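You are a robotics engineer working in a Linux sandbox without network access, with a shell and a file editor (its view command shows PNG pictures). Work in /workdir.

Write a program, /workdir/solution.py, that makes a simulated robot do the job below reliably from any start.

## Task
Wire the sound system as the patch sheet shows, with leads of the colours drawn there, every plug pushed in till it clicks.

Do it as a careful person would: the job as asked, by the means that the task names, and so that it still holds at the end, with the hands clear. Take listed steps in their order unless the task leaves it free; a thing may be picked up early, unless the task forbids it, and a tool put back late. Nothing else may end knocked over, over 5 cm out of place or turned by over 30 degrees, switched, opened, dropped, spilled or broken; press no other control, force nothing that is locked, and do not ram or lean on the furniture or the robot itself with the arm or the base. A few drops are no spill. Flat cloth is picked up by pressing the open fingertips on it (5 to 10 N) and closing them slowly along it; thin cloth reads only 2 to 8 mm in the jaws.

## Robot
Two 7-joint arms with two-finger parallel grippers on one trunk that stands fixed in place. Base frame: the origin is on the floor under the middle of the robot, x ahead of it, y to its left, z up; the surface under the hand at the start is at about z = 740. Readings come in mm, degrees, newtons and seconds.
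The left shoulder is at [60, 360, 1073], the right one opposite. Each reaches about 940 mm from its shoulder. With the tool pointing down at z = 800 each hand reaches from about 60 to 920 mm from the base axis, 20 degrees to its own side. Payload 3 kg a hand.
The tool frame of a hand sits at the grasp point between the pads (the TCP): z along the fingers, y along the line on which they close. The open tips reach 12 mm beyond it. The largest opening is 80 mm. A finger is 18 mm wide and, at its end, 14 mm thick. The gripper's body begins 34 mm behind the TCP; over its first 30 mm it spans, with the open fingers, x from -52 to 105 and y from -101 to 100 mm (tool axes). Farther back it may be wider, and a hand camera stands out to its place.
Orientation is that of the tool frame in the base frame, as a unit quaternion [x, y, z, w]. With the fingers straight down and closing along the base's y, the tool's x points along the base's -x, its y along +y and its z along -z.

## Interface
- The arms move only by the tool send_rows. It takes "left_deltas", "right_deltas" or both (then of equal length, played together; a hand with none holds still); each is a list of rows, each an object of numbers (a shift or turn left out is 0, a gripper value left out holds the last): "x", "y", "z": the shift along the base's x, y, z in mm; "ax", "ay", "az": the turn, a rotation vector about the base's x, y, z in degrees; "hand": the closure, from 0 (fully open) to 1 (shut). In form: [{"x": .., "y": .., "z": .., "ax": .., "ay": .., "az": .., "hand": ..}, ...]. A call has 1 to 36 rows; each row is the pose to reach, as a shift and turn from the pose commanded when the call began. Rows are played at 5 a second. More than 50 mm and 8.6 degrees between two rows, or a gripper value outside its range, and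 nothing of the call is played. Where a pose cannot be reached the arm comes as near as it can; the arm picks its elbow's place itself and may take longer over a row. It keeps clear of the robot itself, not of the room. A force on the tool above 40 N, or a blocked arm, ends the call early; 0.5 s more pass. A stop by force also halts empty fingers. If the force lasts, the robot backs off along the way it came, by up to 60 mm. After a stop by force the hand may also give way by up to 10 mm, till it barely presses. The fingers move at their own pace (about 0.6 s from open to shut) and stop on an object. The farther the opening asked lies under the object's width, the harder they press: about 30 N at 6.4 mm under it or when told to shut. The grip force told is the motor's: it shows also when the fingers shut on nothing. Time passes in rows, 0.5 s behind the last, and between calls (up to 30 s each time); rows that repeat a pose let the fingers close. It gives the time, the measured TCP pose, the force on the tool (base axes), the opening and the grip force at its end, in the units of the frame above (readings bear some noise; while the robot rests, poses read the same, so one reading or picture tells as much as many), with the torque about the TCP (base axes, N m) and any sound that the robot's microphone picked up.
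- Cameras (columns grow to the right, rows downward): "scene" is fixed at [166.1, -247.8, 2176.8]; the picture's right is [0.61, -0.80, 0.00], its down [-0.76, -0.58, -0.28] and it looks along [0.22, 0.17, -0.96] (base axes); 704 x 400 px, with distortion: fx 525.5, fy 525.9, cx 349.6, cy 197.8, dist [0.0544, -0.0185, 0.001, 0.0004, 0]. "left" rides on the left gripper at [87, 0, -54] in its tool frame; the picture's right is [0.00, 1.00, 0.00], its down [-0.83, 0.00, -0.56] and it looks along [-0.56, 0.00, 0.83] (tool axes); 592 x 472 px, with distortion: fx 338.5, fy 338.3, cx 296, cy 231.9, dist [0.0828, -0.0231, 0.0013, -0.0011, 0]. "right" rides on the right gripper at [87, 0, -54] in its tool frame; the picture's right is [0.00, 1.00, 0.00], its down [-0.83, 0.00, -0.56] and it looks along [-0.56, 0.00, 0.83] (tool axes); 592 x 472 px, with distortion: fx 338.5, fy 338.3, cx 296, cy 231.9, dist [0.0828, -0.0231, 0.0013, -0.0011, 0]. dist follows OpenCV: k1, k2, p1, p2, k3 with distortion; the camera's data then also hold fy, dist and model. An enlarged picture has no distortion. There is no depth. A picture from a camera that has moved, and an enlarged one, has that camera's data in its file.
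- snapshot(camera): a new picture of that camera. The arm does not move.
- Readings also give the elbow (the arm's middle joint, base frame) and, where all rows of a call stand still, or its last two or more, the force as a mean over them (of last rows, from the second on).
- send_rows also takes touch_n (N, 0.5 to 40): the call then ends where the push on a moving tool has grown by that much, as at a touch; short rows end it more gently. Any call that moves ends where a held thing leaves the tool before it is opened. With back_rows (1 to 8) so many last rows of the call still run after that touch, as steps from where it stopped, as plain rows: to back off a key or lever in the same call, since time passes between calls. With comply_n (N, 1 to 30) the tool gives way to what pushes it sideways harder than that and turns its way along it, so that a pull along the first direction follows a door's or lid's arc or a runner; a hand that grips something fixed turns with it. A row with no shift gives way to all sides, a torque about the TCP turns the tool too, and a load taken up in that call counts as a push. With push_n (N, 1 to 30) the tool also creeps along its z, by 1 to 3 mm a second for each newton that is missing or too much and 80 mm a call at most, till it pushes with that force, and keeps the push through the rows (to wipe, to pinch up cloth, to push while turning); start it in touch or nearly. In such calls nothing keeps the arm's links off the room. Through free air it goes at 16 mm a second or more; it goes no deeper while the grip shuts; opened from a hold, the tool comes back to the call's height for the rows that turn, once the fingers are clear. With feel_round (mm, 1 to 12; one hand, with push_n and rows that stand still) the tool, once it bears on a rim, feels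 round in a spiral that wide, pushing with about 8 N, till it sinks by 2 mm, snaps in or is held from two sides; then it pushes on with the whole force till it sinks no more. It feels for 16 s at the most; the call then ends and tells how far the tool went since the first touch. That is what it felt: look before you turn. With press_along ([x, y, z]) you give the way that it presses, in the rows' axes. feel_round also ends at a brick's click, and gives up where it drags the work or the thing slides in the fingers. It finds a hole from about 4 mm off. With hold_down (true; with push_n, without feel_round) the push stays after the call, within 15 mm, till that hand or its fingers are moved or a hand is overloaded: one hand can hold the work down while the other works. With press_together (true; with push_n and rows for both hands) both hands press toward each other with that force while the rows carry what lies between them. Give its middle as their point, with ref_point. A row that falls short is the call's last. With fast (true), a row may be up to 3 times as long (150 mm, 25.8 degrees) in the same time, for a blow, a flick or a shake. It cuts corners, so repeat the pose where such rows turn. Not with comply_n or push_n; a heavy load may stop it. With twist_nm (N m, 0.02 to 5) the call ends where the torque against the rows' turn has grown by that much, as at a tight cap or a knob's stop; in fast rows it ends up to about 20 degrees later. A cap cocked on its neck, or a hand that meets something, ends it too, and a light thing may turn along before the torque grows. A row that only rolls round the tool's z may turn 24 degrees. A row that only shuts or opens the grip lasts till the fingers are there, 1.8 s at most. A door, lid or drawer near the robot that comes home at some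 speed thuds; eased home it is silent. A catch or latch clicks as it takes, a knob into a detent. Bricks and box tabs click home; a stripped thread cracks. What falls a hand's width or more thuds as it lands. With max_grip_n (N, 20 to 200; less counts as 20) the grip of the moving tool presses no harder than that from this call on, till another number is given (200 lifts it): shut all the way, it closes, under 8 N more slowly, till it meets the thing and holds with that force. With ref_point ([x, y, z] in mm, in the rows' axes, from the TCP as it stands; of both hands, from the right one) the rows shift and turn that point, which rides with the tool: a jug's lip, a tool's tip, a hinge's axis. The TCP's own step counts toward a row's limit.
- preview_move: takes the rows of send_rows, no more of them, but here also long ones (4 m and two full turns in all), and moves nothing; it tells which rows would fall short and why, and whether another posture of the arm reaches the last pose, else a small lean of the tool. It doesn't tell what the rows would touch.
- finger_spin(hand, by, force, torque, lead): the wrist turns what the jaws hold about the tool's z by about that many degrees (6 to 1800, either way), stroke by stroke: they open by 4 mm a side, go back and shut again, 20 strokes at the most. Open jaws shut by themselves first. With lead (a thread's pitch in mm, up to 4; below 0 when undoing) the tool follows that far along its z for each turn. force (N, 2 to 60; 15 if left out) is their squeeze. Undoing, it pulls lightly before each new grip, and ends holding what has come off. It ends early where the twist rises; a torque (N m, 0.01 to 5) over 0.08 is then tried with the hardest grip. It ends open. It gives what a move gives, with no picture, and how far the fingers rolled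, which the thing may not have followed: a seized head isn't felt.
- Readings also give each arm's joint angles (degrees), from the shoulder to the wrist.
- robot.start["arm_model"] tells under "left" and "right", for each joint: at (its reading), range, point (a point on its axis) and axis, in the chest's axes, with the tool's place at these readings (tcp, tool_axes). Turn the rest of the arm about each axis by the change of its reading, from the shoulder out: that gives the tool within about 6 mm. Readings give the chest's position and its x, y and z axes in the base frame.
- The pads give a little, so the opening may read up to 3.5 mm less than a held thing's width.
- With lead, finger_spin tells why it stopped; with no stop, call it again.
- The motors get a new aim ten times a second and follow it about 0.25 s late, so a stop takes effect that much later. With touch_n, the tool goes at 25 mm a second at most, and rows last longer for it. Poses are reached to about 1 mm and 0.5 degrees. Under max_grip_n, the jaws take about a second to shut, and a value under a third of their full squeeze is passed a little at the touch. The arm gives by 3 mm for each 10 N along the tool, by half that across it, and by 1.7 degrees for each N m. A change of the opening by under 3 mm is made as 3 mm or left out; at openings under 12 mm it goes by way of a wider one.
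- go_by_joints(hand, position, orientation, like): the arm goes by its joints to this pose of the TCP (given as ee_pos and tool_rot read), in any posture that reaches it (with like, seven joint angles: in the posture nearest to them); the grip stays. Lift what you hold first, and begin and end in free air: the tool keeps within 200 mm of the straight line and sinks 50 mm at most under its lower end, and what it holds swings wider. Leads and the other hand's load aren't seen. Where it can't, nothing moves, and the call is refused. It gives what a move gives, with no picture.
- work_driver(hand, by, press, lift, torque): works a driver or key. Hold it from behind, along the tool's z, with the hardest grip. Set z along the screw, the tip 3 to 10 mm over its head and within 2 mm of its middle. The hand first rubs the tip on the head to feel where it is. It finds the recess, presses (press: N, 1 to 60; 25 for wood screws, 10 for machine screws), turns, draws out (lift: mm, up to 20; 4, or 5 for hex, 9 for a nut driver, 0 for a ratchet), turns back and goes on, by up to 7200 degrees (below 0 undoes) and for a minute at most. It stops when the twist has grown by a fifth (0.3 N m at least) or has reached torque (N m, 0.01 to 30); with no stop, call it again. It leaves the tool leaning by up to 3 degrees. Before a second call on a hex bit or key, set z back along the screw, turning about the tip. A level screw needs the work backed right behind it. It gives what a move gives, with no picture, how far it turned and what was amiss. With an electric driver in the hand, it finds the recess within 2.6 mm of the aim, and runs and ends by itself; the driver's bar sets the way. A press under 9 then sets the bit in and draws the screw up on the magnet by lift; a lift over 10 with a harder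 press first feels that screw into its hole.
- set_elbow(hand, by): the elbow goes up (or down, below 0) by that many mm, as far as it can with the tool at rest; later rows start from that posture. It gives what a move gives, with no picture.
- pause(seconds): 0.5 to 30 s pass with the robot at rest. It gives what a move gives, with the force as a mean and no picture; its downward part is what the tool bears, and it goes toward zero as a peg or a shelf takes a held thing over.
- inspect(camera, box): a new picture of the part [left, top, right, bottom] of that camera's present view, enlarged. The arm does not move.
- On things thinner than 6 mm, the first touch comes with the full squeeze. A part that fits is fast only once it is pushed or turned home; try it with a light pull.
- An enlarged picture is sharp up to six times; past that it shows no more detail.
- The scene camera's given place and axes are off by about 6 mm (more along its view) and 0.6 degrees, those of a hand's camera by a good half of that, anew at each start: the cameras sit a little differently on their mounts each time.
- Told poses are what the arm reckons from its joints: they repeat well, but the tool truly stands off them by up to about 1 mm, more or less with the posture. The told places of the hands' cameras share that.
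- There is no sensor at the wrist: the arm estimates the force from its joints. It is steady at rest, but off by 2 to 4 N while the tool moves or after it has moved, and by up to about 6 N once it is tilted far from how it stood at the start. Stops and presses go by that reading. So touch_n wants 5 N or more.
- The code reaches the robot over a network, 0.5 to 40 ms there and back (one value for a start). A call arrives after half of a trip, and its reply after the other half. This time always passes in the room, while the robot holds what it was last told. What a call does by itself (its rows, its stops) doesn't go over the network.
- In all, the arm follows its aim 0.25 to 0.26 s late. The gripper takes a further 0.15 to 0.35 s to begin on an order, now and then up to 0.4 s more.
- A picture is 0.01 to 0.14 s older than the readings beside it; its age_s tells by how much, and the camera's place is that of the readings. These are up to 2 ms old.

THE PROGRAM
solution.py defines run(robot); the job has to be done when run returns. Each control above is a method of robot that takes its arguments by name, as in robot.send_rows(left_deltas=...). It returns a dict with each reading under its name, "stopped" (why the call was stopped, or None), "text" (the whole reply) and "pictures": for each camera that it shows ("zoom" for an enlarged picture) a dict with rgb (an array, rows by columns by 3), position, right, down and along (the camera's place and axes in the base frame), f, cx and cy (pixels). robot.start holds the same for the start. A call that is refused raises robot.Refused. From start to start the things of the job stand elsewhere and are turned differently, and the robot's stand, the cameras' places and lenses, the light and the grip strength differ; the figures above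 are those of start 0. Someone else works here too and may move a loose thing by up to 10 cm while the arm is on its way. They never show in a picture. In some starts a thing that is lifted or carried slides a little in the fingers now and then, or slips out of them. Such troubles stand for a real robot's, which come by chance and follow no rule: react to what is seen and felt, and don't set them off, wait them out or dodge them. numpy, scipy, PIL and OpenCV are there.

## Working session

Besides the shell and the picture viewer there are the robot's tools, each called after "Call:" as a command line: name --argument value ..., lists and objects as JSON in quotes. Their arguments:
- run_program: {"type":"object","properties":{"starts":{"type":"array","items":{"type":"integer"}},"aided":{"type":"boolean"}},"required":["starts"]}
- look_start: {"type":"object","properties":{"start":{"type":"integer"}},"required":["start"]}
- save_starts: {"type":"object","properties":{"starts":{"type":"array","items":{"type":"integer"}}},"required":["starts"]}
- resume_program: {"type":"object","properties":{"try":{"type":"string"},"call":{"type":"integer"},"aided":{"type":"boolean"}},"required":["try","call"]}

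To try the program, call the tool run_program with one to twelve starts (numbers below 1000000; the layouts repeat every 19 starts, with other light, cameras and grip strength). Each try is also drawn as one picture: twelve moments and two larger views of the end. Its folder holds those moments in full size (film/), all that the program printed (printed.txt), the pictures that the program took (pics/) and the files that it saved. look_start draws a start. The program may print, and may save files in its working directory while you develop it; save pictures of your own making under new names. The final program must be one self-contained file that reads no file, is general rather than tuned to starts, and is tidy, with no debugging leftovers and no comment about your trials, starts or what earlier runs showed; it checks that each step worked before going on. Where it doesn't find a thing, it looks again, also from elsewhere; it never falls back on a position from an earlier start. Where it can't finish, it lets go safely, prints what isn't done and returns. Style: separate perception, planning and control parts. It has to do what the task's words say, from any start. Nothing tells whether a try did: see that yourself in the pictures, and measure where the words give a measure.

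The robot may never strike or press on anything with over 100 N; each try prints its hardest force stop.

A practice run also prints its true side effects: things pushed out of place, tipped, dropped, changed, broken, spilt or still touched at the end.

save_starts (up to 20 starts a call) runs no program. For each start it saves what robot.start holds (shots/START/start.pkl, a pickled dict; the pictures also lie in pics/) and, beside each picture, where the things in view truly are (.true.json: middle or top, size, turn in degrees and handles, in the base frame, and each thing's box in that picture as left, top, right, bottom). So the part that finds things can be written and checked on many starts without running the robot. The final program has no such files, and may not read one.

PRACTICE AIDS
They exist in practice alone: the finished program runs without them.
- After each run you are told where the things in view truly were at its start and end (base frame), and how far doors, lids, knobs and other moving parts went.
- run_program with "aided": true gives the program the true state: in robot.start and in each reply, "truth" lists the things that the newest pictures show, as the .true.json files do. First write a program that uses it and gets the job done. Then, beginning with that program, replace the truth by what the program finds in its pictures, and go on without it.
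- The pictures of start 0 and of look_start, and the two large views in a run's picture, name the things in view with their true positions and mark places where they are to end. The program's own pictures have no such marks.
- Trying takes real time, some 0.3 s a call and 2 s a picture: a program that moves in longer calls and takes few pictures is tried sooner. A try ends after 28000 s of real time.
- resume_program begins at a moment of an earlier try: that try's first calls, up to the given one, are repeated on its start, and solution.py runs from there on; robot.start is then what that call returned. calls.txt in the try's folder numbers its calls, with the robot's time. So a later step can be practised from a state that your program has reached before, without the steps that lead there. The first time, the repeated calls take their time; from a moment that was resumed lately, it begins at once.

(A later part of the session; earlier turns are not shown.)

```bash
cd /workdir; cat src/d_leads.py
```

```text
# ----------------------------------------------------------------------------------------------
# Perception: plugs and cords on the table
# ----------------------------------------------------------------------------------------------

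@dataclass(eq=False)
class Plug:
    position: np.ndarray      # the barrel's middle
    yaw: float                # toward the tip
    colour: int
    score: float = 1.0

    def point(self, along, across=0.0):
        along, across = np.asarray(along, float)[..., None], np.asarray(across, float)[..., None]
        return self.position + along * heading(self.yaw) + across * heading(self.yaw + 90)

    def overlaps(self, other):
        """Whether the two would have their barrels or their boots in one place."""
        return any(np.linalg.norm((self.point(along) - other.point(along))[:2]) < gap
                   for along, gap in ((0, 14), (-20, 7)))


def seated_plug(box, index, colour):
    return Plug(box.socket(index) - SHOULDER_AT * heading(box.yaw), box.yaw, colour)


@dataclass(eq=False)
class TableMap:
    """What lies on the table, as layers that run from 0 to 1. Rows run along x, columns along y."""
    corner: np.ndarray
    step: float
    tints: list               # a layer for each colour of lead
    dark: np.ndarray          # the plugs' black boots
    metal: np.ndarray         # their pins
    seen: np.ndarray
    beyond: np.ndarray = None     # what is past the table's edge
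    view: View = None

    BARREL = grid(np.linspace(-13, 13, 9), np.linspace(-6, 6, 5))
    AROUND = np.r_[grid(np.linspace(-12, 12, 5), [-10.5, 10.5]), grid([-18.5, 18.5], [-7, -5, 5, 7])]
    COLLAR = grid([17.5, 21, 25, 29], [-2, 0, 2])
    PIN = grid(np.linspace(26, 46, 6), [-1.5, 0, 1.5])
    BOOT = grid([-18, -20, -22], [-1, 0, 1])
    CORD = grid([-28, -31, -34], [0])

    def __post_init__(self):
        self.coloured = np.max(self.tints, 0)

    def cells(self, points):
        return (np.asarray(points)[..., :2] - self.corner[:2]) / self.step

    def points(self, mask):
        return self.corner[:2] + self.step * np.argwhere(mask)

    def read(self, layer, points):
        cells = self.cells(points)
        return sample(layer, cells[..., 0], cells[..., 1])

    def as_seen(self, plug):
        """Where a raised plug shows in the map."""
        return Plug(self.view.at_height(plug.position, self.corner[2]), plug.yaw, plug.colour)

    def lifted(self, layer, height):
        """A layer as it would lie if all that it shows were at this height over the table."""
        camera = self.view.position
        scale = (camera[2] - self.corner[2]) / (camera[2] - TABLE_Z - height)
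        row, column = self.cells(camera) * (1 - scale)
        return cv2.warpAffine(layer, np.array([[scale, 0, column], [0, scale, row]]), layer.shape[::-1],
                              flags=cv2.INTER_LINEAR | cv2.WARP_INVERSE_MAP)

    def outline(self, balls):
        """The cells that these balls (x, y, z, radius) cover."""
        cover = np.zeros(self.seen.shape, np.uint8)
        for cell, radius in zip(self.cells(self.view.at_height(balls[:, :3], self.corner[2])), balls[:, 3]):
            cv2.circle(cover, (round(4 * cell[1]), round(4 * cell[0])), round(4 * radius / self.step), 1, -1, shift=2)
        return cover

    def widths(self, colour, cord):
        """How wide that colour shows across each point of a cord in space."""
        path = self.view.at_height(cord, self.corner[2])[:, :2]
        return self.read(self.tints[colour], beside(path, np.arange(-10.0, 10.1))).sum(1)

    def plug_scores(self, colour, poses):
        """How much a plug of this colour shows at each pose (x, y, yaw); 1.8 at the most."""
        cos, sin = (f(np.radians(poses[:, 2:])) for f in (np.cos, np.sin))

        def mean(layer, spots):
            points = np.stack([poses[:, :1] + cos * spots[:, 0] - sin * spots[:, 1],
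                               poses[:, 1:2] + sin * spots[:, 0] + cos * spots[:, 1]], -1)
            return self.read(layer, points).mean(1)

        own = self.tints[colour]
        barrel = 0.4 * mean(own, self.BARREL) + 0.6 * np.minimum(mean(self.coloured, self.BARREL),
                                                                 2 * mean(own, self.BARREL))
        return (barrel ** 2 - 0.4 * mean(own, self.AROUND) - 0.3 * mean(own, self.COLLAR)
                + 0.4 * mean(self.metal, self.PIN) + 0.25 * mean(self.dark, self.BOOT) - 0.1 * mean(own, self.BOOT)
                + 0.15 * mean(self.coloured, self.CORD))

    def fit_plug(self, colour, seed):
        """The likeliest plug whose barrel lies at this place."""
        poses = np.array([(*(seed + along * heading(yaw)[:2]), yaw)
                          for yaw in range(0, 360, 8) for along in range(-12, 13, 2)])
        moves = np.array(list(itertools.product((0, -1, 1, -2, 2), repeat=3)))
        for size in ([1.5, 1.5, 4], [0.7, 0.7, 2], [0.3, 0.3, 0.8], [0, 0, 0]):
            scores = self.plug_scores(colour, poses)
            pose = poses[np.argmax(scores)]
            poses = pose + moves * size
        return Plug(np.r_[pose[:2], self.corner[2]], float(wrap(pose[2])), colour, float(scores.max()))

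    def find_plugs(self, colour):
        """The plugs of a colour that show in the map, the clearest first."""
        thick = cv2.GaussianBlur(self.tints[colour], (0, 0), 4.5 / self.step)
        seeds, found, plugs = self.points(thick > 0.55)[np.argsort(-thick[thick > 0.55])], [], []
        while len(seeds):
            found.append(self.fit_plug(colour, seeds[0]))
            along, across = local(seeds, found[-1].position, found[-1].yaw)
            covered = (np.abs(along) < BARREL_HALF + 2) & (np.abs(across) < BARREL_RADIUS + 1) & (found[-1].score > 1.4)
            seeds = seeds[~covered & (np.linalg.norm(seeds - seeds[0], axis=1) > 8)]
        for plug in sorted(found, key=lambda plug: -plug.score):
            if plug.score > 1.1 and not any(plug.overlaps(other) for other in plugs):
                plugs.append(plug)
        return plugs

    def follow_cord(self, plug, others, length=520.0):
        """Follows a plug's cord, which is stiff, through its crossings.

        Gives for each of the other plugs that it may lead to a list of (cost, path), and the best open path.
        Where that hangs over the table's edge, it is drawn straight on to the cord's full length.
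        """
        stride, turns = 4.0, np.radians(np.arange(-20.0, 20.1, 2.5))
        own = cv2.GaussianBlur(self.tints[plug.colour], (0, 0), 1.2 / self.step)
        ridge = np.minimum(own / 0.8, 1.0)
        hidden = np.maximum(self.coloured - self.tints[plug.colour], ~self.seen).astype(np.float32)
        price = (3.0 * (1 - ridge) ** 2 * (1 - 0.85 * cv2.dilate(hidden, np.ones((5, 5))))).astype(np.float32)
        angle = np.radians(plug.yaw + 180 + np.array([-8.0, 0.0, 8.0]).repeat(3))
        place = plug.point(np.full(9, BOOT_END_AT), np.tile([-1.5, 0, 1.5], 3))[:, :2]
        cost, bend = np.zeros(9), np.zeros(9)
        places, parents, arrivals = [place], [], {other: [] for other in others}

        def path_to(level, index):
            path = []
            for k in range(level, -1, -1):
                path.append(places[k][index])
                index = parents[k - 1][index] if k else 0
            return np.array(path[::-1])

        open_end, hanging = 12, None
        for level in range(1, int(length / stride)):
            parent = np.repeat(np.arange(len(cost)), len(turns))
            turn = np.tile(turns, len(cost))
            angle = angle[parent] + turn
            step = stride * np.c_[np.cos(angle), np.sin(angle)]
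            place = place[parent] + step
            met = self.read(price, np.stack([place, place - step / 2], 1)).mean(1)
            cost = cost[parent] + met + 6.0 * turn ** 2 + 10.0 * (turn - bend[parent]) ** 2
            bend = 0.6 * bend[parent] + 0.4 * turn
            order = np.argsort(cost)
            order = order[cost[order] < cost[order[0]] + 14]
            keys = np.round(np.c_[place[order] / 1.5, angle[order] / 0.07]).astype(np.int64) @ [1 << 40, 1 << 20, 1]
            keep = order[np.sort(np.unique(keys, return_index=True)[1])[:900]]
            place, angle, cost, bend = place[keep], angle[keep], cost[keep], bend[keep]
            places.append(place)
            parents.append(parent[keep])
            if self.read(ridge, place[:1])[0] > 0.5 and cost[0] < 6 + 0.3 * level and level * stride < CORD_LENGTH + 50:
                open_end = max(level, open_end)
            over = (self.read(self.beyond, place) > 0.5) & (cost < min(cost[0] + 2, 6 + 0.1 * level))
            if hanging is None and over.any() and 3 < level < CORD_LENGTH / stride:
                path = path_to(level, int(np.argmax(over)))
                rest = (CORD_LENGTH - level * stride) * unit(path[-1] - path[-3])
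                hanging = resampled(np.r_[path, [path[-1] + rest]], stride)
            for other in others:
                miss = np.linalg.norm(place - other.point(BOOT_END_AT - 2)[:2], axis=1)
                skew = np.abs(wrap(np.degrees(angle) - other.yaw))
                total = np.where((miss < 5) & (skew < 35), cost + (miss / 4) ** 2 + (skew / 20) ** 2, np.inf)
                if np.isfinite(total.min()):
                    arrivals[other].append((float(total.min()), path_to(level, int(np.argmin(total)))))
        return arrivals, path_to(open_end, 0) if hanging is None else hanging


def map_table(view, hues, row, units, middle, size, step):
    """A picture laid flat on the level plane through middle and split into layers; these units are left out."""
    corner = middle - np.r_[size, 0.0] / 2
    shape = tuple(int(length / step) for length in size)
    image, seen = view.flatten(corner, [step, 0, 0], [0, step, 0], shape)
    cover = np.zeros(shape, np.uint8)
    for box in units:
        half = box.half_width() + 3
        corners = [box.front().point(left, before, up)
                   for left in (-half, half) for before in (1.0, -400.0) for up in (0.0, UNIT_HEIGHT)]
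        cells = (view.at_height(corners, corner[2]) - corner)[:, 1::-1] / step
        cv2.fillConvexPoly(cover, cv2.convexHull(cells.astype(np.int32)), 1)
    beyond = row.before(corner[:2] + step * np.moveaxis(np.indices(shape), 0, -1)) > row.depth
    seen &= (cover == 0) & ~beyond
    hue, saturation, value = hsv(cv2.GaussianBlur(balanced(image, seen), (0, 0), 0.7 / step))
    tints = []
    for tint in hues:
        near = np.clip((32 - np.abs(wrap(hue - tint))) / 12, 0, 1) * np.clip((value - 0.12) / 0.1, 0, 1) * seen
        full = max(np.percentile(np.r_[saturation[(near > 0.9) & (saturation > 0.3)], 0.5], 70), 0.45)
        tints.append((near * np.clip((saturation / full - 0.4) / 0.35, 0, 1)).astype(np.float32))
    plain = ((1 - np.max(tints, 0)) * seen).astype(np.float32)
    disc = cv2.getStructuringElement(cv2.MORPH_ELLIPSE, (int(13 / step),) * 2)
    around = cv2.morphologyEx(value, cv2.MORPH_CLOSE, disc)
    darker = (1 - value / (around + 1e-3)) * (around > 0.4)
    dark, metal = (np.clip((darker - least) / span, 0, 1) * plain for least, span in ((0.3, 0.25), (0.04, 0.16)))
    table = TableMap(corner, step, tints, dark, metal, seen, beyond.astype(np.float32), view)
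    table.image = balanced(image, seen)  #D
    return table


def seat_shift(view, hues, box, index, colour):
    """How far the plug in a socket is from where it should be, seen from above. None if no plug shows there."""
    home = seated_plug(box, index, colour)
    table = map_table(view, hues, box.front(), [], home.point(-10), (180, 150), 0.5)
    places = home.point(*grid(np.arange(-26.0, 22.1, 0.5), np.arange(-12.0, 12.1)).T)
    scores = table.plug_scores(colour, np.c_[places[:, :2], np.full(len(places), box.yaw)])
    print('   seat', index, places[np.argmax(scores)] - home.position, scores.max().round(2))  #D
    return np.median(places[scores > scores.max() - 0.01], 0) - home.position if scores.max() > 0.7 else None


def cord_on_fingers(view, pose, opening, hues):
    """Whether a cord hangs on the hand whose camera took the view, so that its colour shows on the grey fingers."""
    outward, along = grid(np.arange(1.0, 12.0), np.arange(-16.0, 7.0)).T
    across = opening / 2 + outward + 0.5 * np.maximum(-8 - along, 0)
    faces = [pose.to_base(np.c_[np.full(len(along), 9.0), side * across, along]) for side in (-1, 1)]
    columns, rows = view.project(faces).T
    colours = sample(cv2.GaussianBlur(view.rgb, (0, 0), 2.0), rows, columns) + 1.0
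    cast = np.median(colours / colours.mean(-1, keepdims=True), (0, 1))
    hue, saturation, value = hsv(colours / cast / 255)
    tinted = np.min([np.abs(wrap(hue - tint)) for tint in hues], 0) < 25
    cord_on_fingers.stat = int(np.sum(tinted & (saturation > 0.45) & (value > 0.15))), float(np.percentile((saturation*tinted)[value > 0.15], 97))  #D
    return np.sum(tinted & (saturation > 0.45) & (value > 0.15)) > 15


def cheapest_way(costs):
    """The index of the cheapest smooth way through a stack of layers of costs, one cell in each."""
    steps = grid(np.arange(-1, 2), np.arange(-2, 3))
    tolls, totals = 0.08 * (steps ** 2).sum(1), [costs[0]]
    for layer in costs[1:]:
        padded = np.pad(totals[-1], 2, constant_values=np.inf)
        arrivals = [np.roll(padded, step, (0, 1)) + toll for step, toll in zip(steps, tolls)]
        totals.append(layer + np.min(arrivals, 0)[2:-2, 2:-2])
    cells = [np.array(np.unravel_index(np.argmin(totals[-1]), totals[-1].shape))]
    for total in totals[-2::-1]:
        near = np.clip(cells[-1] + steps, 0, np.array(total.shape) - 1)
        cells.append(near[np.argmin(total[tuple(near.T)] + tolls)])
    return np.arange(len(costs)), *np.array(cells[::-1]).T


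class Relief:
    """Maps of one part of the table from three sides, joined to tell how high things are."""
    HEIGHTS = np.arange(-10.0, 59.0, 2.0)

    def __init__(self, tables):
        self.tables = tables
        self.bare = [np.clip(table.seen - table.coloured - table.dark, 0, 1) for table in tables]

    def _lifted(self, layers, height):
        return np.array([table.lifted(layer, height) for table, layer in zip(self.tables, layers)])

    def _most(self, layers, height):
        """What at least two of the maps show at one place of this height."""
        a, b, c = self._lifted(layers, height)
        return np.maximum(np.minimum(a, b), np.minimum(np.maximum(a, b), c))

    def _filled(self, layers, height):
        """The same, where the third doesn't see the bare table either."""
        return np.minimum(self._most(layers, height), 1 - self._lifted(self.bare, height).max(0))

    def lying(self):
        """The map of what lies on the table itself."""
        tints = [np.max([self._filled(layers, height) for height in (0.0, 2.5, 5.0, 7.5)], 0)
                 for layers in zip(*(table.tints for table in self.tables))]
        dark, metal, seen = (self._most(layers, BARREL_RADIUS) for layers in zip(
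            *((table.dark, table.metal, table.seen.astype(np.float32)) for table in self.tables)))
        return TableMap(self.tables[0].corner, self.tables[0].step, tints, dark, metal, seen > 0.5)

    def course(self, lead, lies_flat):
        """The lead's cord in space, as (x, y, height over the table) every 4 mm, and in how many maps it shows alone.

        From a plug that lies flat it rises only slowly, which tells it from a like cord that runs over it.
        """
        colour = lead.plugs[0].colour
        flat = np.insert(beside(resampled(lead.path, 4.0), np.arange(-4.0, 4.1)), 2, TABLE_Z + LYING_HEIGHT, axis=2)
        points = np.stack([lead.view.at_height(flat, TABLE_Z + height) for height in np.arange(2.0, 75.0, 1.5)], 2)
        heights, ceilings = points[..., 2] - TABLE_Z, 13.0 + np.arange(len(points))[:, None, None]
        misfit = 0.003 * heights + 0.1 * np.maximum(heights - ceilings, 0) * lies_flat
        for table in self.tables:
            own = table.tints[colour]
            likely = own + 0.5 * (table.coloured - own) + 0.5 * ~table.seen
            price = 1 - cv2.GaussianBlur(likely, (0, 0), 1.5 / table.step)
            misfit += table.read(price.astype(np.float32), table.view.at_height(points, table.corner[2]))
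        cord = ndimage.uniform_filter1d(points[cheapest_way(misfit)], 3, axis=0, mode="nearest")
        widths = np.sort([table.widths(colour, cord) for table in self.tables], 0)
        return cord - TABLE_Z * UP, (widths < 6.8).sum(0) * (widths[1] > 3.0)

    def others(self, plug, cord):
        """The cords and barrels but for this plug and its cord, as (x, y, height over the table)."""
        balls = [np.insert(resampled(cord, 2.0) + TABLE_Z * UP, 3, CORD_RADIUS + 3.0, axis=1)]
        barrel = plug.point(*grid(np.arange(-14.0, 14.1, 2.0), [-5.0, 0.0, 5.0]).T)[:, :2]
        balls += [np.c_[barrel, np.tile([TABLE_Z + height, 5.0], (len(barrel), 1))] for height in (3.0, 8.0, 13.0)]
        tints = list(zip(*(table.tints for table in self.tables)))
        own = tints[plug.colour]
        rest = [layer * (1 - table.outline(np.concatenate(balls))) for table, layer in zip(self.tables, own)]
        tints[plug.colour] = rest
        filled = np.stack([np.max([self._filled(layers, height) for layers in tints], 0) > 0.5
                           for height in self.HEIGHTS], -1)
        for k in np.flatnonzero(self.HEIGHTS > 20):     # a like cord right over this one stands out in one map only
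            height = self.HEIGHTS[k]
            filled[..., k] |= np.minimum(self._lifted(own, height).min(0), self._lifted(rest, height).max(0)) > 0.5
        edges = np.diff(filled.astype(np.int8), prepend=0, append=0)
        bottom, top = np.argwhere(edges > 0), np.argwhere(edges < 0)
        heights = (self.HEIGHTS[bottom[:, 2]] + self.HEIGHTS[top[:, 2] - 1]) / 2
        points = np.c_[self.tables[0].corner[:2] + self.tables[0].step * bottom[:, :2], heights]
        return points[(heights > -4) & (heights < SOCKET_HEIGHT + 6)]


def over_barrel(plug, others):
    """The stretch of a cord that shows at both ends of a barrel, but not against the barrel's like colour."""
    along, across = local(others, plug.position, plug.yaw)
    ends = [others[(side * along > 12) & (side * along < 32) & (np.abs(across) < 13) & (others[:, 2] > 9)]
            for side in (-1, 1)]
    if min(map(len, ends)) < 20:
        return others[:0]
    return beside(resampled(np.array([np.median(end, 0) for end in ends]), 1.0), np.arange(-2.0, 2.1)).reshape(-1, 3)


@dataclass(eq=False)
class Lead:
    """Two plugs and the cord from the first to the second, as they show in the map of a view."""
    plugs: tuple
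    path: np.ndarray
    cost: float
    view: View

    def reversed(self):
        return Lead(self.plugs[::-1], self.path[::-1], self.cost, self.view)


def trace_leads(table, anchors, loose):
    """The likeliest cord between every two of the plugs, and from each of them to a plug that doesn't show."""
    leads, ends = {}, anchors + loose
    for end in ends:
        arrivals, path = table.follow_cord(end, [other for other in ends if other is not end])
        yaw = yaw_of(path[-1] - path[-3])
        unseen = Plug(np.r_[path[-1], end.position[2]] - BOOT_END_AT * heading(yaw), yaw, end.colour, 0.0)
        leads[frozenset([end])] = Lead((end, unseen), path, 25.0, table.view)
        for other, routes in arrivals.items():
            stretch, spread = (1.02, 22.0) if end in anchors or other in anchors else (1.0, 10.0)
            for cost, path in routes:
                cost += 4.0 * np.log1p(((path_length(path) - stretch * CORD_LENGTH) / spread) ** 2)
                key = frozenset((end, other))
                if key not in leads or cost < leads[key].cost:
                    leads[key] = Lead((end, other), path, cost, table.view)
    for first, second in itertools.combinations(ends, 2):
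        key = frozenset((first, second))
        if key not in leads or leads[key].cost > 30.0:
            parts = leads[frozenset([first])].path, leads[frozenset([second])].path[::-1]
            leads[key] = Lead((first, second), np.concatenate(parts), 30.0, table.view)
    return leads


def pairings(ends, leads, count):
    """Every way to make count leads of the plugs; a plug may be left over as a false one."""
    if count == 0:
        yield []
    elif ends:
        yield from pairings(ends[1:], leads, count)
        for other in ends:
            for rest in pairings([end for end in ends[1:] if end is not other], leads, count - 1):
                yield [leads[frozenset((ends[0], other))]] + rest


def sort_out(table, anchors, loose, count, before):
    """Which plugs belong together. anchors are seated ends, before the plugs of the last look.

    Gives how certain the answer is, and the leads.
    """
    def price(leads):
        plugs = [plug for lead in leads for plug in lead.plugs]
        faint = sum(max(1.4 - plug.score, 0) for plug in plugs if plug in loose)
        left_over = sum(plug.score - 1.1 for plug in loose if plug not in plugs)
        untouched = [plug for lead in leads if anchors and not set(anchors) & set(lead.plugs) for plug in lead.plugs]
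        moved = sum(min([np.linalg.norm(plug.position - old.position) / 20 for old in before] + [1.5])
                    for plug in untouched)
        return sum(lead.cost for lead in leads) + 6.0 * faint + 20.0 * left_over + moved

    options = [leads for leads in pairings(anchors + loose, trace_leads(table, anchors, loose), count)
               if sum(bool(set(anchors) & set(lead.plugs)) for lead in leads) == len(anchors)]
    options.sort(key=price)
    if not options:
        return -np.inf, []
    margin = min([price(other) - price(options[0]) for other in options[1:2]] + [20.0])
    return margin - 30.0 * sum(plug.score == 0 for lead in options[0] for plug in lead.plugs), options[0]


# ----------------------------------------------------------------------------------------------
# Perception: the plug in the hand
# ----------------------------------------------------------------------------------------------

def held_plug(view, frame, hue):
    """How the plug between the fingers is shifted, and pitched nose up, from the frame in which it should lie.

    Its outlines tell: the barrel's two rims, and where the black boot meets the barrel and the cord.
    """
    tone = np.log(cv2.GaussianBlur(view.rgb.astype(np.float32), (0, 0), 1.0) + 4.0)
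    tint = cv2.cvtColor(np.float32([[[hue, 1, 1]]]), cv2.COLOR_HSV2RGB)[0, 0]
    tint = unit(tint - tint.mean())
    top, sides = np.linspace(-1, 1, 9), np.r_[90:141:10, -90:-141:-10]

    def contrast(seats, along, radius, angles):
        """The tone inside a circle round the plug less that outside it, at these angles from its top."""
        left, up = ((radius + np.array([[-0.5], [0.5]])) * f(np.radians(angles)) for f in (np.sin, np.cos))
        cos, sin = (f(np.radians(seats[:, 3, None, None])) for f in (np.cos, np.sin))
        circle = np.stack(np.broadcast_arrays(along * cos - up * sin, left, along * sin + up * cos), -1)
        pixels = view.project(frame.position + (seats[:, None, None, :3] + circle) @ frame.rotation.as_matrix().T)
        tones = sample(tone, pixels[..., 1], pixels[..., 0])
        return tones[:, 0] - tones[:, 1]

    def score(seats):
        front = contrast(seats, BARREL_HALF - BEVEL, BARREL_RADIUS - BEVEL / 2, 56 * top)
        edges = (contrast(seats, BEVEL - BARREL_HALF, BARREL_RADIUS - BEVEL / 2, sides) @ tint,
                 -contrast(seats, -BARREL_HALF, BOOT_RADIUS, 90 * top).max(-1),
                 contrast(seats, BOOT_END_AT, CORD_RADIUS, 70 * top) @ tint, np.linalg.norm(front, axis=-1))
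        shown = sum(np.tanh(2 * edge).mean(1) for edge in edges) + 0.3 * np.tanh(4 * front @ tint).mean(1)
        return shown - 0.006 * (seats[:, 0] + 1) ** 2 - np.maximum(0.005 * seats[:, 3], -0.02 * seats[:, 3])

    seats = np.array([(ahead, left, up + 0.15 * pitch, pitch) for ahead in (-6, -1, 4) for left in range(-2, 3)
                      for up in np.arange(-5.0, 5.1, 0.5) for pitch in np.arange(-15.0, 34.0, 1.5)])
    steps = [[1.5, 0, -0.7, 0], [0, 0.4, 0, 0], [0, 0, 0.3, 0], [0, 0, 0.15, 1.0]]
    moves = np.array(list(itertools.product((0, -1, 1), repeat=4))) @ steps
    for size in (1.0, 1.0, 0.5, 0.5, 0.0):
        scores = score(seats)
        seats = (seats[np.argsort(-scores)[:12], None] + size * moves).reshape(-1, 4)
    held_plug.stat = seats[0].round(1), round(float(scores.max()), 2)  #D
    return (seats[0, :3], seats[0, 3]) if scores.max() > 1.5 else (np.zeros(3), 0.0)
```

```bash
cd /workdir; cat src/e_plan.py src/dbg.py rp.py ev.sh
```

```text
# ----------------------------------------------------------------------------------------------
# Planning
# ----------------------------------------------------------------------------------------------

BARREL_GRIP_Z = TABLE_Z + 14.5
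CORD_GRIP_Z = TABLE_Z + 13.6
CORD_DROP_Z = TABLE_Z + 40.0  # a cord that is let go lower down may spring up onto a finger's pad
CORD_OPENING = 14.0
LOOSE_OPENING = 32.0          # lets a barrel through, however it lies
FINGER_THICKNESS = 14.0
FINGERTIP = 13.0              # below the TCP


@dataclass
class Grasp:
    """Where the hand takes hold; along is that place on the plug, or on the cord behind it.

    Under raised cords the shut fingers come down at a gate, a shift from there, and slide in at
    the height hover, which pushes the cords aside.
    """
    position: np.ndarray
    yaw: float
    tilt: float
    opening: float
    along: float = 0.0
    hover: float = 0.0
    gate: np.ndarray = field(default_factory=lambda: np.zeros(3))

    def pose(self):
        return Pose(self.position, tool_rotation(self.yaw, self.tilt))

    def height(self):
        """Of the TCP over the barrel's axis."""
        return self.position[2] - TABLE_Z - BARREL_RADIUS

    def barrel_frame(self, pose):
        """Where the barrel should be while the hand is at this pose, with x toward the tip."""
        level = Pose(pose.position, pose.rotation * tool_rotation(0.0, self.tilt).inv())
        return Pose(level.to_base([-self.along, 0.0, -self.height()]), level.rotation)

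    def corrected(self, shift, pitch):
        """What the grasp comes to if the barrel is so shifted and pitched from that frame. Trifles are left out."""
        if abs(shift[2] + TIP_AT * np.sin(np.radians(pitch))) < 2.5 and abs(pitch) < 4.0 and abs(shift[0]) < 5.0:
            return self
        along, _, height = Rotation.from_euler("y", pitch, degrees=True).apply([self.along, 0.0, self.height()] - shift)
        position = self.position + (height - self.height()) * UP
        return replace(self, position=position, tilt=self.tilt - pitch, along=along)


class Reach:
    """Which poses the arms reach with ease."""

    def __init__(self, start):
        self.chest, axes = np.array(start["chest position"]), np.array(start["chest axes"])
        self.shoulders = {hand: self.chest + np.array(start["arm_model"][hand]["point"][1]) @ axes for hand in HANDS}

    def strain(self, hand, *poses):
        """0 in the middle of the arm's range and 1 at its end, for the worst of the poses.

        From a low pose the wrist has to rise past the shoulder, and so comes nearer to it. There it may
        flip over, the sooner the more the fingers lean outward.
        """
        def stretch(arm, axis):
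            return np.linalg.norm(arm - 88.0 * unit(arm - (arm @ axis) * axis))

        strains = []
        for pose in poses:
            axis = pose.rotation.apply(UP)
            arm = pose.position - 207.0 * axis - self.shoulders[hand]
            twist = wrap(yaw_of(-pose.rotation.apply([1.0, 0, 0])) - yaw_of(arm) - 20.0)
            across = (pose.position - self.shoulders[hand]) @ unit(self.chest - self.shoulders[hand])
            near = stretch(arm - min(arm[2], 0.0) * UP, axis) - 80.0 * max(axis @ heading(yaw_of(arm)), 0.0)
            strains += [(stretch(arm, axis) - 465.0) / 235.0, (360.0 - near) / 150.0, abs(twist) / 125.0,
                        (across - 270.0) / 350.0]
        return max(strains)

    def from_shoulders(self, places):
        """How far the places lie from the nearer shoulder, seen from above."""
        return np.min([np.linalg.norm(places[..., :2] - self.shoulders[hand][:2], axis=-1) for hand in HANDS], 0)

    def best_hand(self, *poses):
        return min(HANDS, key=lambda hand: self.strain(hand, *poses))

    def reaches(self, *poses):
        return self.strain(self.best_hand(*poses), *poses) < 1.0

    def first_within(self, hand, poses):
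        """The first of the poses that the hand reaches, or else the easiest."""
        return min(poses, key=lambda pose: max(self.strain(hand, pose), 1.0))


def hand_underside(opening):
    """Points on the lower faces of the gripper's body, its camera and its fingers, in the tool frame."""
    inner = opening / 2
    faces = [(-30, 30, 0, 50, -34), (-22, 22, 50, 102, -34), (-52, -25, 0, 16, -44), (70, 105, 0, 22, -43),
             (-9, 9, inner, inner + FINGER_THICKNESS, 12), (-11, 11, inner, inner + 26, -15)]
    points = np.concatenate([np.insert(grid(np.linspace(x0, x1, 7), np.r_[np.arange(y0, y1, 5.0), y1]), 2, z, axis=1)
                             for x0, x1, y0, y1, z in faces])
    return np.r_[points, points * [1, -1, 1]]


def meets_units(pose, opening, units, plugged):
    """Whether the hand, come down from above, would meet a unit or a plug that is in."""
    points = pose.to_base(hand_underside(opening))
    for number, box in enumerate(units):
        left, before, height = box.front().left(points), box.front().before(points), points[:, 2] - box.middle[2]
        if np.any((before < 4) & (np.abs(left) < box.half_width() + 4) & (points[:, 2] < TABLE_Z + UNIT_HEIGHT + 3)):
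            return True
        for index in (index for owner, index in plugged if owner == number):
            aside = np.abs(left - box.front().left(box.socket(index)))
            for length, half_width, top in ((35.5, 10, 9), (46, 6, 3), (62, 5, -8)):
                if np.any((before < length) & (aside < half_width) & (height < top)):
                    return True
    return False


class Surroundings:
    """One plug, its cord and what else may be in the way of the fingers there."""

    def __init__(self, relief, lead, row, units, plugged):
        self.row, self.units, self.plugged = row, units, plugged
        table, self.plug = relief.lying(), lead.plugs[0]
        plugs = [plug for colour in range(len(table.tints)) for plug in table.find_plugs(colour)]
        same = [plug for plug in plugs if plug.colour == self.plug.colour
                and np.linalg.norm(plug.position - self.plug.position) < 14]
        self.lies_flat, self.plug = bool(same), (same + [self.plug])[0]
        self.cord, self.clear_views = relief.course(lead, self.lies_flat)
        bare = grid(np.r_[BOOT_END_AT:-BARREL_HALF, BARREL_HALF:TIP_AT], np.arange(-3.0, 3.1))
        others = relief.others(self.plug, self.cord)
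        others = np.concatenate([others, over_barrel(self.plug, others)] + [
            plug.point(*bare.T) - TABLE_Z * UP for plug in plugs if plug is not self.plug])
        own = beside(resampled(self.cord, 1.0), np.arange(-2.0, 2.1))
        self.points = np.r_[others, own.reshape(-1, 3)]         # one for each square mm
        self.along = np.r_[np.full(len(others), -np.inf), BOOT_END_AT - np.arange(len(own)).repeat(5)]

    def _areas(self, grasp, among, box, shifts=np.zeros((1, 2))):
        """The area of these points in a box (back, ahead, half width) round the grasp, for each shift of it."""
        tips = grasp.position[2] - TABLE_Z - FINGERTIP
        among = among & (np.abs(self.along - grasp.along) > 80) & (self.points[:, 2] > tips - 5.5)
        along, across = local(self.points[among], grasp.position, grasp.yaw)
        near = np.hypot(along, across) < np.abs(box).sum() + np.linalg.norm(shifts, axis=1).max()
        along, across = along[near] - shifts[:, :1], across[near] - shifts[:, 1:]
        return ((along > box[0]) & (along < box[1]) & (np.abs(across) < box[2])).sum(1)

    def _under_fingers(self, grasp, among):
        return self._areas(grasp, among, (-12, 13, grasp.opening / 2 + FINGER_THICKNESS + 2.5))[0]

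    def _find_gate(self, grasp, hover, length):
        """Gives the grasp a way in and out if it needs one; length is how far the load sticks out ahead.

        Returns the area of what is still in the way.
        """
        height = self.points[:, 2]
        stuck = (height < hover + 3) | (self.row.before(self.points) < 60)
        everything, load = np.full(len(height), True), (0, length, 9)
        blocked = self._under_fingers(grasp, stuck)
        pushed = self._under_fingers(grasp, ~stuck) + self._areas(grasp, everything, load)[0]
        if pushed < 5:
            return blocked
        shifts = grid(np.arange(-96.0, 31.0, 6.0), np.arange(-60.0, 61.0, 6.0))
        raised = height > hover - 6
        covering = everything if self._areas(grasp, ~raised, load)[0] > 5 else raised
        left = (self._areas(grasp, raised, (-14, 15, 18), shifts)
                + self._areas(grasp, covering, (0, length + 3, 11), shifts))
        for k in np.argsort(left + 0.3 * np.linalg.norm(shifts, axis=1))[:25]:
            gate = shifts[k, 0] * heading(grasp.yaw) + shifts[k, 1] * heading(grasp.yaw + 90)
            if (self.row.before(grasp.position + gate + length * heading(grasp.yaw)) > 12
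                    and not meets_units(grasp.pose().shifted(gate + 4 * UP), 16.0, self.units, self.plugged)):
                grasp.gate, grasp.hover = gate, hover
                return blocked + left[k]
        return blocked + pushed

    def barrel_grasp(self, reaches):
        """The best grasp of the barrel and the area of what is in its way, or (None, inf).

        The fingers may stand askew, since they turn the plug into line as they close.
        """
        options, height = [], self.points[:, 2]
        for along, tilt, skew, opening in itertools.product((-2, -5, -8, 2), (12, 16), range(-28, 29, 7), (35, 28, 23)):
            grasp = Grasp(np.r_[self.plug.point(along)[:2], BARREL_GRIP_Z], self.plug.yaw + skew, tilt, opening, along)
            fits = opening > 20 + 0.42 * abs(skew) and (abs(skew) < 15 or abs(along) < 3)
            if self.lies_flat and fits and reaches(grasp):
                area = self._under_fingers(grasp, height < 21) + 0.02 * self._under_fingers(grasp, height >= 21)
                options.append((area + (abs(along + 2) + abs(skew) + abs(28 - opening)) / 3 + (tilt - 12) / 2, grasp))
        for _, grasp in sorted(options, key=lambda option: option[0]):
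            if not meets_units(grasp.pose(), grasp.opening, self.units, self.plugged):
                return grasp, self._find_gate(grasp, 18.0, TIP_AT - grasp.along + 2)
        return None, np.inf

    def _holds(self):
        """Where the pin or the cord may be held: the place on the lead and in space, its yaws, and its clear views."""
        for along in (35.0, 42.0) if self.lies_flat else ():
            yield along, np.r_[self.plug.point(along)[:2], PIN_RADIUS], self.plug.yaw, 3
        for k in range(3, min(len(self.cord) - 4, 75), 2):
            tangent, views = unit(self.cord[k - 3] - self.cord[k + 3]), self.clear_views[k - 2:k + 3].min()
            if views > 1 and abs(tangent[2]) < 0.55:
                yield BOOT_END_AT - 4.0 * k, self.cord[k], yaw_of(tangent), views

    def fetch_grasps(self, reach):
        """The grasps of the pin or cord with nothing else that low under the fingers, each with its clear views."""
        for along, spot, yaw, views in self._holds():
            position = np.r_[spot[:2], max(CORD_GRIP_Z, TABLE_Z + spot[2] + 3.0 + 8.0 * (spot[2] < 9))]
            for skew in (0, 180, -25, 25, 155, 205):
                grasp = Grasp(position, wrap(yaw + skew), 4.0, CORD_OPENING + 8 * bool(skew % 180), along)
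                if (reach.reaches(grasp.pose()) and self._under_fingers(grasp, self.points[:, 2] < spot[2] + 11.5) < 6
                        and not meets_units(grasp.pose(), grasp.opening, self.units, self.plugged)):
                    yield grasp, views
                    break

    def _lift(self, grasp):
        """How high the fingertips may take the cord: over the other cords, unless one of them lies across it."""
        line = np.r_[self.plug.point(np.arange(TIP_AT, BOOT_END_AT, -4.0)) - TABLE_Z * UP + 6 * UP, self.cord]
        line = line[np.abs(TIP_AT - 4.0 * np.arange(len(line)) - grasp.along) < 110]
        others = self.points[np.abs(self.along - grasp.along) > 160]
        gaps, nearest = cKDTree(line[:, :2]).query(others[:, :2])
        covered = np.sum((gaps < 4) & (others[:, 2] > line[nearest, 2] + 3)) > 10
        return grasp.position[2] - TABLE_Z - FINGERTIP + 9.0 if covered else SOCKET_HEIGHT + 4.0

    def _towed(self, grasp, goals, turn):
        """Where the plug's boot ends up for each goal. A short cord takes it along, a long one tows or shoves it."""
        boots, start, length = self.cord[0, :2], grasp.position[:2], BOOT_END_AT - grasp.along
        chord = np.linalg.norm(boots - start)
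        rigid = goals + chord * heading(yaw_of(boots - start) + turn)[:2]
        for places in np.linspace(start, goals, 9)[1:]:
            gaps = np.linalg.norm(boots - places, axis=1, keepdims=True) + 1e-6
            boots = places + (boots - places) * np.clip(gaps, 0.9 * chord, (chord + length) / 2) / gaps
        return boots + np.clip(1.25 - length / 160, 0, 1) * (rigid - boots)

    def _fetch_costs(self, reach, grasp, goals, turn, lift):
        """For each goal, how badly the plug and its cord would lie and how much the fingers would sweep along."""
        def room(places, among):
            return cKDTree(np.r_[self.points[among, :2], [[-1e4, 0]]]).query(places)[0]

        row, start, boots = self.row, grasp.position[:2], self._towed(grasp, goals, turn)
        pointing = -np.sign(grasp.along) * (boots - goals) / np.linalg.norm(boots - goals + 1e-6, axis=1, keepdims=True)
        lead = boots + np.array([74, 50, 30, 15, -30, -60])[:, None, None] * pointing
        staying = self.along < 110 - CORD_LENGTH
        crowding = np.maximum(0, [24, 28, 44, 44, 28, 24] - room(lead, staying).T) @ [0.7, 1, 1, 1, 0.4, 0.3]
        raised = staying & (self.points[:, 2] > lift - 4)
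        swept = np.maximum(0, 24 - room(np.linspace(start, goals, 9)[2:], raised)).sum(0)
        skew = np.degrees(np.arccos(np.clip(pointing @ heading(row.yaw)[:2], -1, 1)))
        sides = [row.left(box.middle) + side * (box.half_width() + 110) for box in self.units for side in (-1, 1)]
        ends = np.array([lead[0], goals])
        astray = (np.abs(row.left(ends) - np.clip(row.left(ends), min(sides), max(sides)))
                  + 1.5 * np.maximum(0, row.before(ends) + 55 - row.depth)).sum(0)
        return (crowding + 1.5 * swept + np.maximum(0, 28 - room(goals, staying)) + 0.4 * np.maximum(0, skew - 40)
                + np.maximum(0, np.abs(row.before(lead[2]) - 180) - 50) + 2.0 * astray
                + np.maximum(0, 390 - reach.from_shoulders(lead[2]))
                + 0.05 * (np.linalg.norm(goals - start, axis=1) + abs(turn)) + 0.1 * abs(grasp.along))

    def fetch_plan(self, reach, anchor, rng):
        """A grasp of the pin or cord, the pose to take it to so that the plug lies free, and the fingertips' height.

        anchor is where the cord's other end is fixed, if it is. Gives None if there is no such grasp.
        """
        shifts = grid(np.arange(-180.0, 201.0, 20.0), np.arange(-180.0, 181.0, 20.0))
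        axes = np.array([heading(self.row.yaw), heading(self.row.yaw + 90)])[:, :2]
        shifts = shifts[np.linalg.norm(shifts, axis=1) > 35] @ axes
        turns = (0, 50, -50, 90, -90, 125, -125) if abs(wrap(self.plug.yaw - self.row.yaw)) > 80 else (0,)
        options = []
        for grasp, views in self.fetch_grasps(reach):
            lift, goals = self._lift(grasp), grasp.position[:2] + shifts
            tether = CORD_LENGTH - abs(BOOT_END_AT - grasp.along) - 45
            base = (rng.uniform(0, 10) + 0.1 * self._under_fingers(grasp, self.points[:, 2] > 0) + grasp.opening
                    + 50.0 * (3 - views))
            for turn in turns if grasp.along > BOOT_END_AT - 45 else (0,):
                costs = base + self._fetch_costs(reach, grasp, goals, turn, lift) + rng.uniform(0, 3, len(goals))
                if anchor is not None:
                    costs[np.linalg.norm(goals - anchor[:2], axis=1) > tether] = np.inf
                best = [k for k in np.argsort(costs)[:6] if np.isfinite(costs[k])]
                options += [(costs[k], grasp, goals[k], turn, lift) for k in best]
        for cost, grasp, place, turn, lift in sorted(options, key=lambda option: option[0]):
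            z = CORD_GRIP_Z + 3 if grasp.along > 0 else max(CORD_DROP_Z, grasp.position[2])
            halfway, goal = (Pose(np.r_[place, z], tool_rotation(grasp.yaw + part * turn, grasp.tilt))
                             for part in (0.5, 1.0))
            if (reach.reaches(grasp.pose(), halfway, goal)
                    and not meets_units(goal, LOOSE_OPENING, self.units, self.plugged)
                    and self._find_gate(grasp, grasp.position[2] - TABLE_Z - 2.5, 0.0) < 6):
                self.cost = cost; self.turn = turn; self.pred = self._towed(grasp, place[None], turn)[0]  #D
                return grasp, goal, lift
        return None


def first_plugs(leads, links, places, plugged, row):
    """By which plug and in which socket a lead may be begun, so that few plugs end up under a cord.

    links are all of one colour. Gives a cost, the lead with that plug first, and the socket; the best come first.
    """
    def shade(plug, label):
        return max(0.0, 1 - abs(row.left(plug.position) - row.left(places[label])) / SOCKET_PITCH)

    def within(place, among):
        """How far a place lies behind the cord of one of these links, where that has little slack."""
        spans = [np.sort([row.left(places[end]) for end in link.ends]) - row.left(place) for link in among]
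        depths = [min(-low, high) for low, high in spans if high - low > 0.7 * CORD_LENGTH]
        return min(max(depths + [0.0]) / SOCKET_PITCH, 1.0)

    loose = [plug for lead in leads for plug in lead.plugs]
    wired = [link for link in links if link.ends[0] in plugged]
    hemmed = {plug: within(plug.position, wired) * (row.before(plug.position) < 160) for plug in loose}
    options = {}
    for lead, link, first in itertools.product(leads, [link for link in links if link not in wired], (0, 1)):
        lead = lead if turning(lead.path) > 0 else lead.reversed()
        lead, (near, far) = (lead.reversed(), link.ends[::-1]) if first else (lead, link.ends)
        plug, partner = lead.plugs
        cost = 2 * shade(partner, near) + sum(shade(partner, label) for label in plugged)
        cost += sum(shade(other, link.ends[0]) + shade(other, link.ends[1]) + 2 * within(other.position, [link])
                    for other in loose if other not in lead.plugs)
        cost += 0.5 * max((shade(plug, label) for label in plugged), default=0.0) + 9.0 * (plug.score == 0)
        cost += 5 * hemmed[plug] * (1 - within(places[near], wired))
        cost += np.linalg.norm([plug.position - places[near], partner.position - places[far]], axis=1) @ [2, 1] / 400
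        if plug not in options or cost < options[plug][0]:
            options[plug] = cost, lead, near
    return sorted(options.values(), key=lambda option: option[0])


import builtins, pickle, time
_LOG = open('log.txt', 'w') if __name__ != 'lib' else None
def print(*a, **k):
    if _LOG is None: return builtins.print(*a, **k)
    builtins.print(*a, **k, file=_LOG); _LOG.flush()
    if a and isinstance(a[0], str) and a[0].startswith(('Not done', 'All leads', 'SUMMARY')): builtins.print(*a, **k)
np.set_printoptions(precision=2, suppress=True, linewidth=200)


class DBG:
    n = 0
    t0 = time.time()
    @staticmethod
    def move(arms, parts, options):
        st = arms.reading
        for h, part in parts.items():
            e = np.array(st[h + '_ee_pos']) - part[-1].position
            r = (Rotation.from_quat(st[h + '_tool_rot']) * part[-1].rotation.inv()).as_rotvec(degrees=True)
            ex = [l for l in st['text'].split('\n') if not l.startswith(('left_', 'right_', 'chest', 't:')) and 'joints allow' not in l]
            print(f"   t{st['t']} {h[0]} n{len(part)} {part[-1].position.round(1)} e{e.round(1)} r{r.round(1)} F{st[h+'_force']} w{st[h+'_gripper_width']} j{np.round(st[h+'_joint angles']).astype(int).tolist()}", {k: v for k, v in options.items() if k != 'press_along'} or '', [x[:130] for x in ex] or '')
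    @staticmethod
    def save(name, obj):
        DBG.n += 1
        pickle.dump(obj, open(f'd{DBG.n:03d}_{name}.pkl', 'wb'))
        return DBG.n
    @staticmethod
    def state(job, view):
        return dict(picture=view.picture, mount=job.arms.mount[job.working], mounts=job.arms.mount, hand=job.working, plugged=dict(job.plugged), hues=job.sheet.hues,
                    units=[(u.middle, u.yaw, u.count, u.pitch) for u in job.units], row=(job.row.origin, job.row.yaw, job.row.depth), tops=job.tops, t=job.arms.reading['t'],
                    truth=getattr(job.arms, 'truth', None), last_seen={c: [(p.position, p.yaw) for p in l] for c, l in job.last_seen.items()})
    @staticmethod
    def scan(job, view, colour, begun, ends, leads, certainty):
        ix = lambda p: ends.index(p) if p in ends else -1
        n = DBG.save('scan', dict(DBG.state(job, view), colour=colour, begun=begun, ends=[(p.position, p.yaw, p.score) for p in ends],
                              leads=[([ix(p) for p in l.plugs], l.path, l.cost) for l in leads]))
        print('SCAN', n, colour, begun, [(*p.position[:2].round().astype(int).tolist(), round(p.yaw), round(p.score, 2)) for p in ends],
              '->', [([ix(p) for p in l.plugs], round(float(l.cost), 1), round(path_length(l.path))) for l in leads], round(certainty, 1))
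    @staticmethod
    def close(job, views, lead):
        p = lead.plugs[0]
        n = DBG.save('close', dict(DBG.state(job, views[-1]), pictures=[v.picture for v in views], colour=p.colour, plug=(p.position, p.yaw, p.score), path=lead.path, eye=(lead.view.picture, lead.view.position)))
        T = [t for t in (job.arms.truth or []) if t['name'] == 'jack plug']
        print('CLOSE', n, [(t['centre'], t.get('yaw'), t.get('tilt')) for t in T if np.linalg.norm(t['centre'] - p.point(12)) < 25])
    @staticmethod
    def held(job, hand, grasp, label):
        view = job.arms.look(hand)
        pose = job.arms.pose(hand)
        n = DBG.save('held', dict(DBG.state(job, view), label=label, grasp=(grasp.position, grasp.yaw, grasp.tilt, grasp.opening, grasp.along), pose=(pose.position, pose.rotation.as_quat())))
        T = [t for t in (job.arms.truth or []) if t['name'] == 'jack plug']
        if T:
            u = job.units[label[0]]
            want = pose.position + (12 - grasp.along) * heading(u.yaw) - (grasp.position[2] - TABLE_Z - 8) * UP
            t = min(T, key=lambda t: np.linalg.norm(t['centre'] - want))
            print('HELD', n, (t['centre'] - want).round(1), {k: v for k, v in t.items() if k not in ('centre', 'name', 'box')})
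    @staticmethod
    def end(job):
        for left in (120, -200):
            view = job.look_from(viewing_pose(job.row.point(left, 100), job.row.yaw, -20, 380))
            DBG.save('end', DBG.state(job, view))
    @staticmethod
    def finish():
        L = open('log.txt').read()
        print('SUMMARY', {k: L.count(k) for k in ('STEP', 'SCAN', 'FETCH', 'MISSED', 'PUSH', 'snap', 'RESEAT', 'SNAG', 'TRACK', 'pop', 'thud')}, 'real', round(time.time() - DBG.t0))
import pickle,glob,sys
from viz import *
np.set_printoptions(precision=2,suppress=True,linewidth=200)
class S: pass
def get(run,n):
    if isinstance(n,int): n=glob.glob(f'/workdir/runs/{run}/d{n:03d}_*.pkl')[0]
    d=pickle.load(open(n,'rb')); s=S(); s.__dict__.update(d); s.kind=n.split('_')[-1][:-4]; s.f=n
    s.units=[Unit(*u) for u in d['units']]; s.row=Row(*d['row']); s.view=View(d['picture'],d['mount']); s.row.depth=min(s.row.depth,350.0)
    if 'pictures' in d: s.views=[View(p,d['mount']) for p in d['pictures']]
    return s
def table_of(s):
    return map_table(s.view,s.hues,s.row,s.units,s.row.point(s.row.left(s.view.position),220,LYING_HEIGHT),(480,800),1.0)
def near_of(s):
    p=Plug(s.plug[0],s.plug[1],s.colour,s.plug[2])
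    if hasattr(s,'eye'): v=View(s.eye[0]); v.position=s.eye[1]
    else: v=get(None,[g for g in sorted(glob.glob(s.f.rsplit('/',1)[0]+'/d*_scan.pkl')) if g<s.f][-1]).view
    s.relief=Relief([map_table(w,s.hues,s.row,s.units,p.point(-55)+max(s.row.before(p.point(-35))+60-s.row.depth,0)*heading(s.row.yaw),(400,400),1.0) for w in s.views])
    return Surroundings(s.relief,Lead((p,p),s.path,0,v),s.row,s.units,s.plugged)
def draw_near(s,near,scale=1.3,text=None):
    tm=s.relief.tables[-1]; boxes=[]; paths=[near.cord[:,:2]]
    reach=Reach(pickle.load(open(f"/workdir/shots/{int(s.f.split('start')[1].split('/')[0])%19}/start.pkl",'rb')))
    g,area=near.barrel_grasp(lambda g:reach.reaches(g.pose()))
    text=f'{text} a{area:.0f}'
    if area>8:
        mine=[k for k,c in s.plugged.items() if c==s.colour]
        anchor=s.units[mine[-1][0]].socket(mine[-1][1])-70*heading(s.row.yaw) if len(mine)%2 else None
        plan=near.fetch_plan(reach,anchor,np.random.default_rng(0))
        g=plan and plan[0]
        if plan: paths.append(np.array([g.position[:2],plan[1].position[:2],near.pred])); text+=f' L{-25-g.along:.0f} z{g.position[2]-740:.0f} lift{plan[2]:.0f} c{near.cost:.0f} t{near.turn}'
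    if g:
        w=g.opening/2+14; P=Plug(g.position,g.yaw,0); boxes.append(P.point([-9,11,11,-9],[-w,-w,w,w]))
        if g.hover: boxes.append(Plug(g.position+g.gate,g.yaw,0).point([-9,11,11,50,11,11,-9],[-14,-14,0,0,0,14,14]))
    pts=np.r_[near.points[near.along==-np.inf],near.cord[near.clear_views==3]]
    return draw(tm,[near.plug],paths,scale,boxes=boxes,text=text,heights=pts)
def show(run,n,scale=1.0):
    s=get(run,n)
    if s.kind in('held','seat','lift'): 
        im=np.ascontiguousarray(s.view.rgb[::-1,::-1]); cv2.putText(im,f'{run} {n}',(3,14),0,.45,(255,255,0),1); return im
    if s.kind=='close': return draw_near(s,near_of(s),text=f'{run} {n}')
    tm=table_of(s); P=[p for c in range(3) for p in tm.find_plugs(c)]
    return draw(tm,P,[l[1] for l in s.leads] if s.kind=='scan' else [],scale*0.65,text=f'{run} {n}')
if __name__=='__main__':
    ims=[];run=None
    for a in sys.argv[1:]:
        if '_' in a: run=a
        else: ims.append(show(run,int(a)))
    sheet_of(ims,3 if len(ims)>4 else 2)
#!/bin/bash
# ev.sh RUN [from-pattern]
grep -v "^   t\|^  \|^adjust\|^sheet\|^locate" runs/$1/log.txt | sed 's/Grasp(position=array(/G(/g; s/np.float64//g; s/gate=array//g; s/\([0-9]\.[0-9]\)[0-9]\{2,\}/\1/g; s/opening=/o/g; s/, along=/ a/g; s/, hover=/ h/g; s/, tilt=/ t/g; s/), yaw=/ y/g' | cut -c1-${2:-230}
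```

```bash
cd /workdir; ls runs | tail -80 | tr '\n' ' '; echo; ls runs/043_start23 | tr '\n' ' '; echo; grep -n -E "SCAN|scan|STEP|FETCH|PUSH|MISSED|GRASP" runs/043_start23/printed.txt | tail -60 | cut -c1-260
```

```text
027_start142 027_start143 027_start144 027_start145 027_start146 027_start148 027_start154 027_start155 027_start163 028_start148 029_start148 030_start148 031_start129 032_start148 033_start129 034_start145 035_start155 036_start155 037_start145 038_start164 038_start165 038_start166 038_start167 038_start168 038_start169 038_start170 038_start171 038_start172 038_start173 038_start174 038_start175 039_start176 039_start177 039_start178 039_start179 039_start182 039_start183 039_start186 039_start188 039_start191 039_start193 039_start194 039_start210 040_start19 040_start21 040_start22 040_start23 040_start25 040_start26 040_start28 040_start29 040_start31 040_start32 040_start34 040_start36 041_start211 041_start212 041_start213 041_start214 041_start215 041_start216 041_start217 041_start218 041_start219 041_start220 041_start221 041_start222 042_start32 043_start19 043_start21 043_start22 043_start23 043_start25 043_start26 043_start28 043_start29 043_start31 043_start32 043_start34 043_start36 
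calls.txt d001_scan.pkl d002_close.pkl d003_held.pkl d004_scan.pkl d005_close.pkl d006_scan.pkl d007_close.pkl d008_held.pkl d009_scan.pkl d010_close.pkl d011_scan.pkl d012_close.pkl d013_held.pkl d014_scan.pkl d015_close.pkl d016_held.pkl d017_scan.pkl d018_close.pkl d019_held.pkl d020_seat.pkl d021_seat.pkl d022_seat.pkl d023_scan.pkl d024_close.pkl d025_scan.pkl d026_close.pkl d027_seat.pkl d028_scan.pkl d029_close.pkl d030_held.pkl d031_scan.pkl d032_close.pkl d033_held.pkl d034_scan.pkl d035_close.pkl d036_held.pkl d037_scan.pkl d038_scan.pkl d039_scan.pkl d040_scan.pkl d041_scan.pkl d042_close.pkl d043_held.pkl d044_scan.pkl d045_close.pkl d046_scan.pkl d047_scan.pkl d048_scan.pkl d049_scan.pkl d050_scan.pkl d051_close.pkl d052_held.pkl d053_scan.pkl d054_close.pkl d055_scan.pkl d056_close.pkl d057_held.pkl d058_scan.pkl d059_close.pkl d060_scan.pkl d061_close.pkl d062_seat.pkl d063_seat.pkl d064_scan.pkl d065_close.pkl d066_held.pkl d067_seat.pkl d068_seat.pkl d069_seat.pkl d070_seat.pkl d071_end.pkl d072_end.pkl film film.png log.txt pics printed.txt solution.py 
2:SUMMARY {'STEP': 20, 'SCAN': 28, 'FETCH': 4, 'MISSED': 0, 'PUSH': 16, 'snap': 12, 'RESEAT': 1, 'SNAG': 0, 'TRACK': 0, 'pop': 0, 'thud': 0} real 1874
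```

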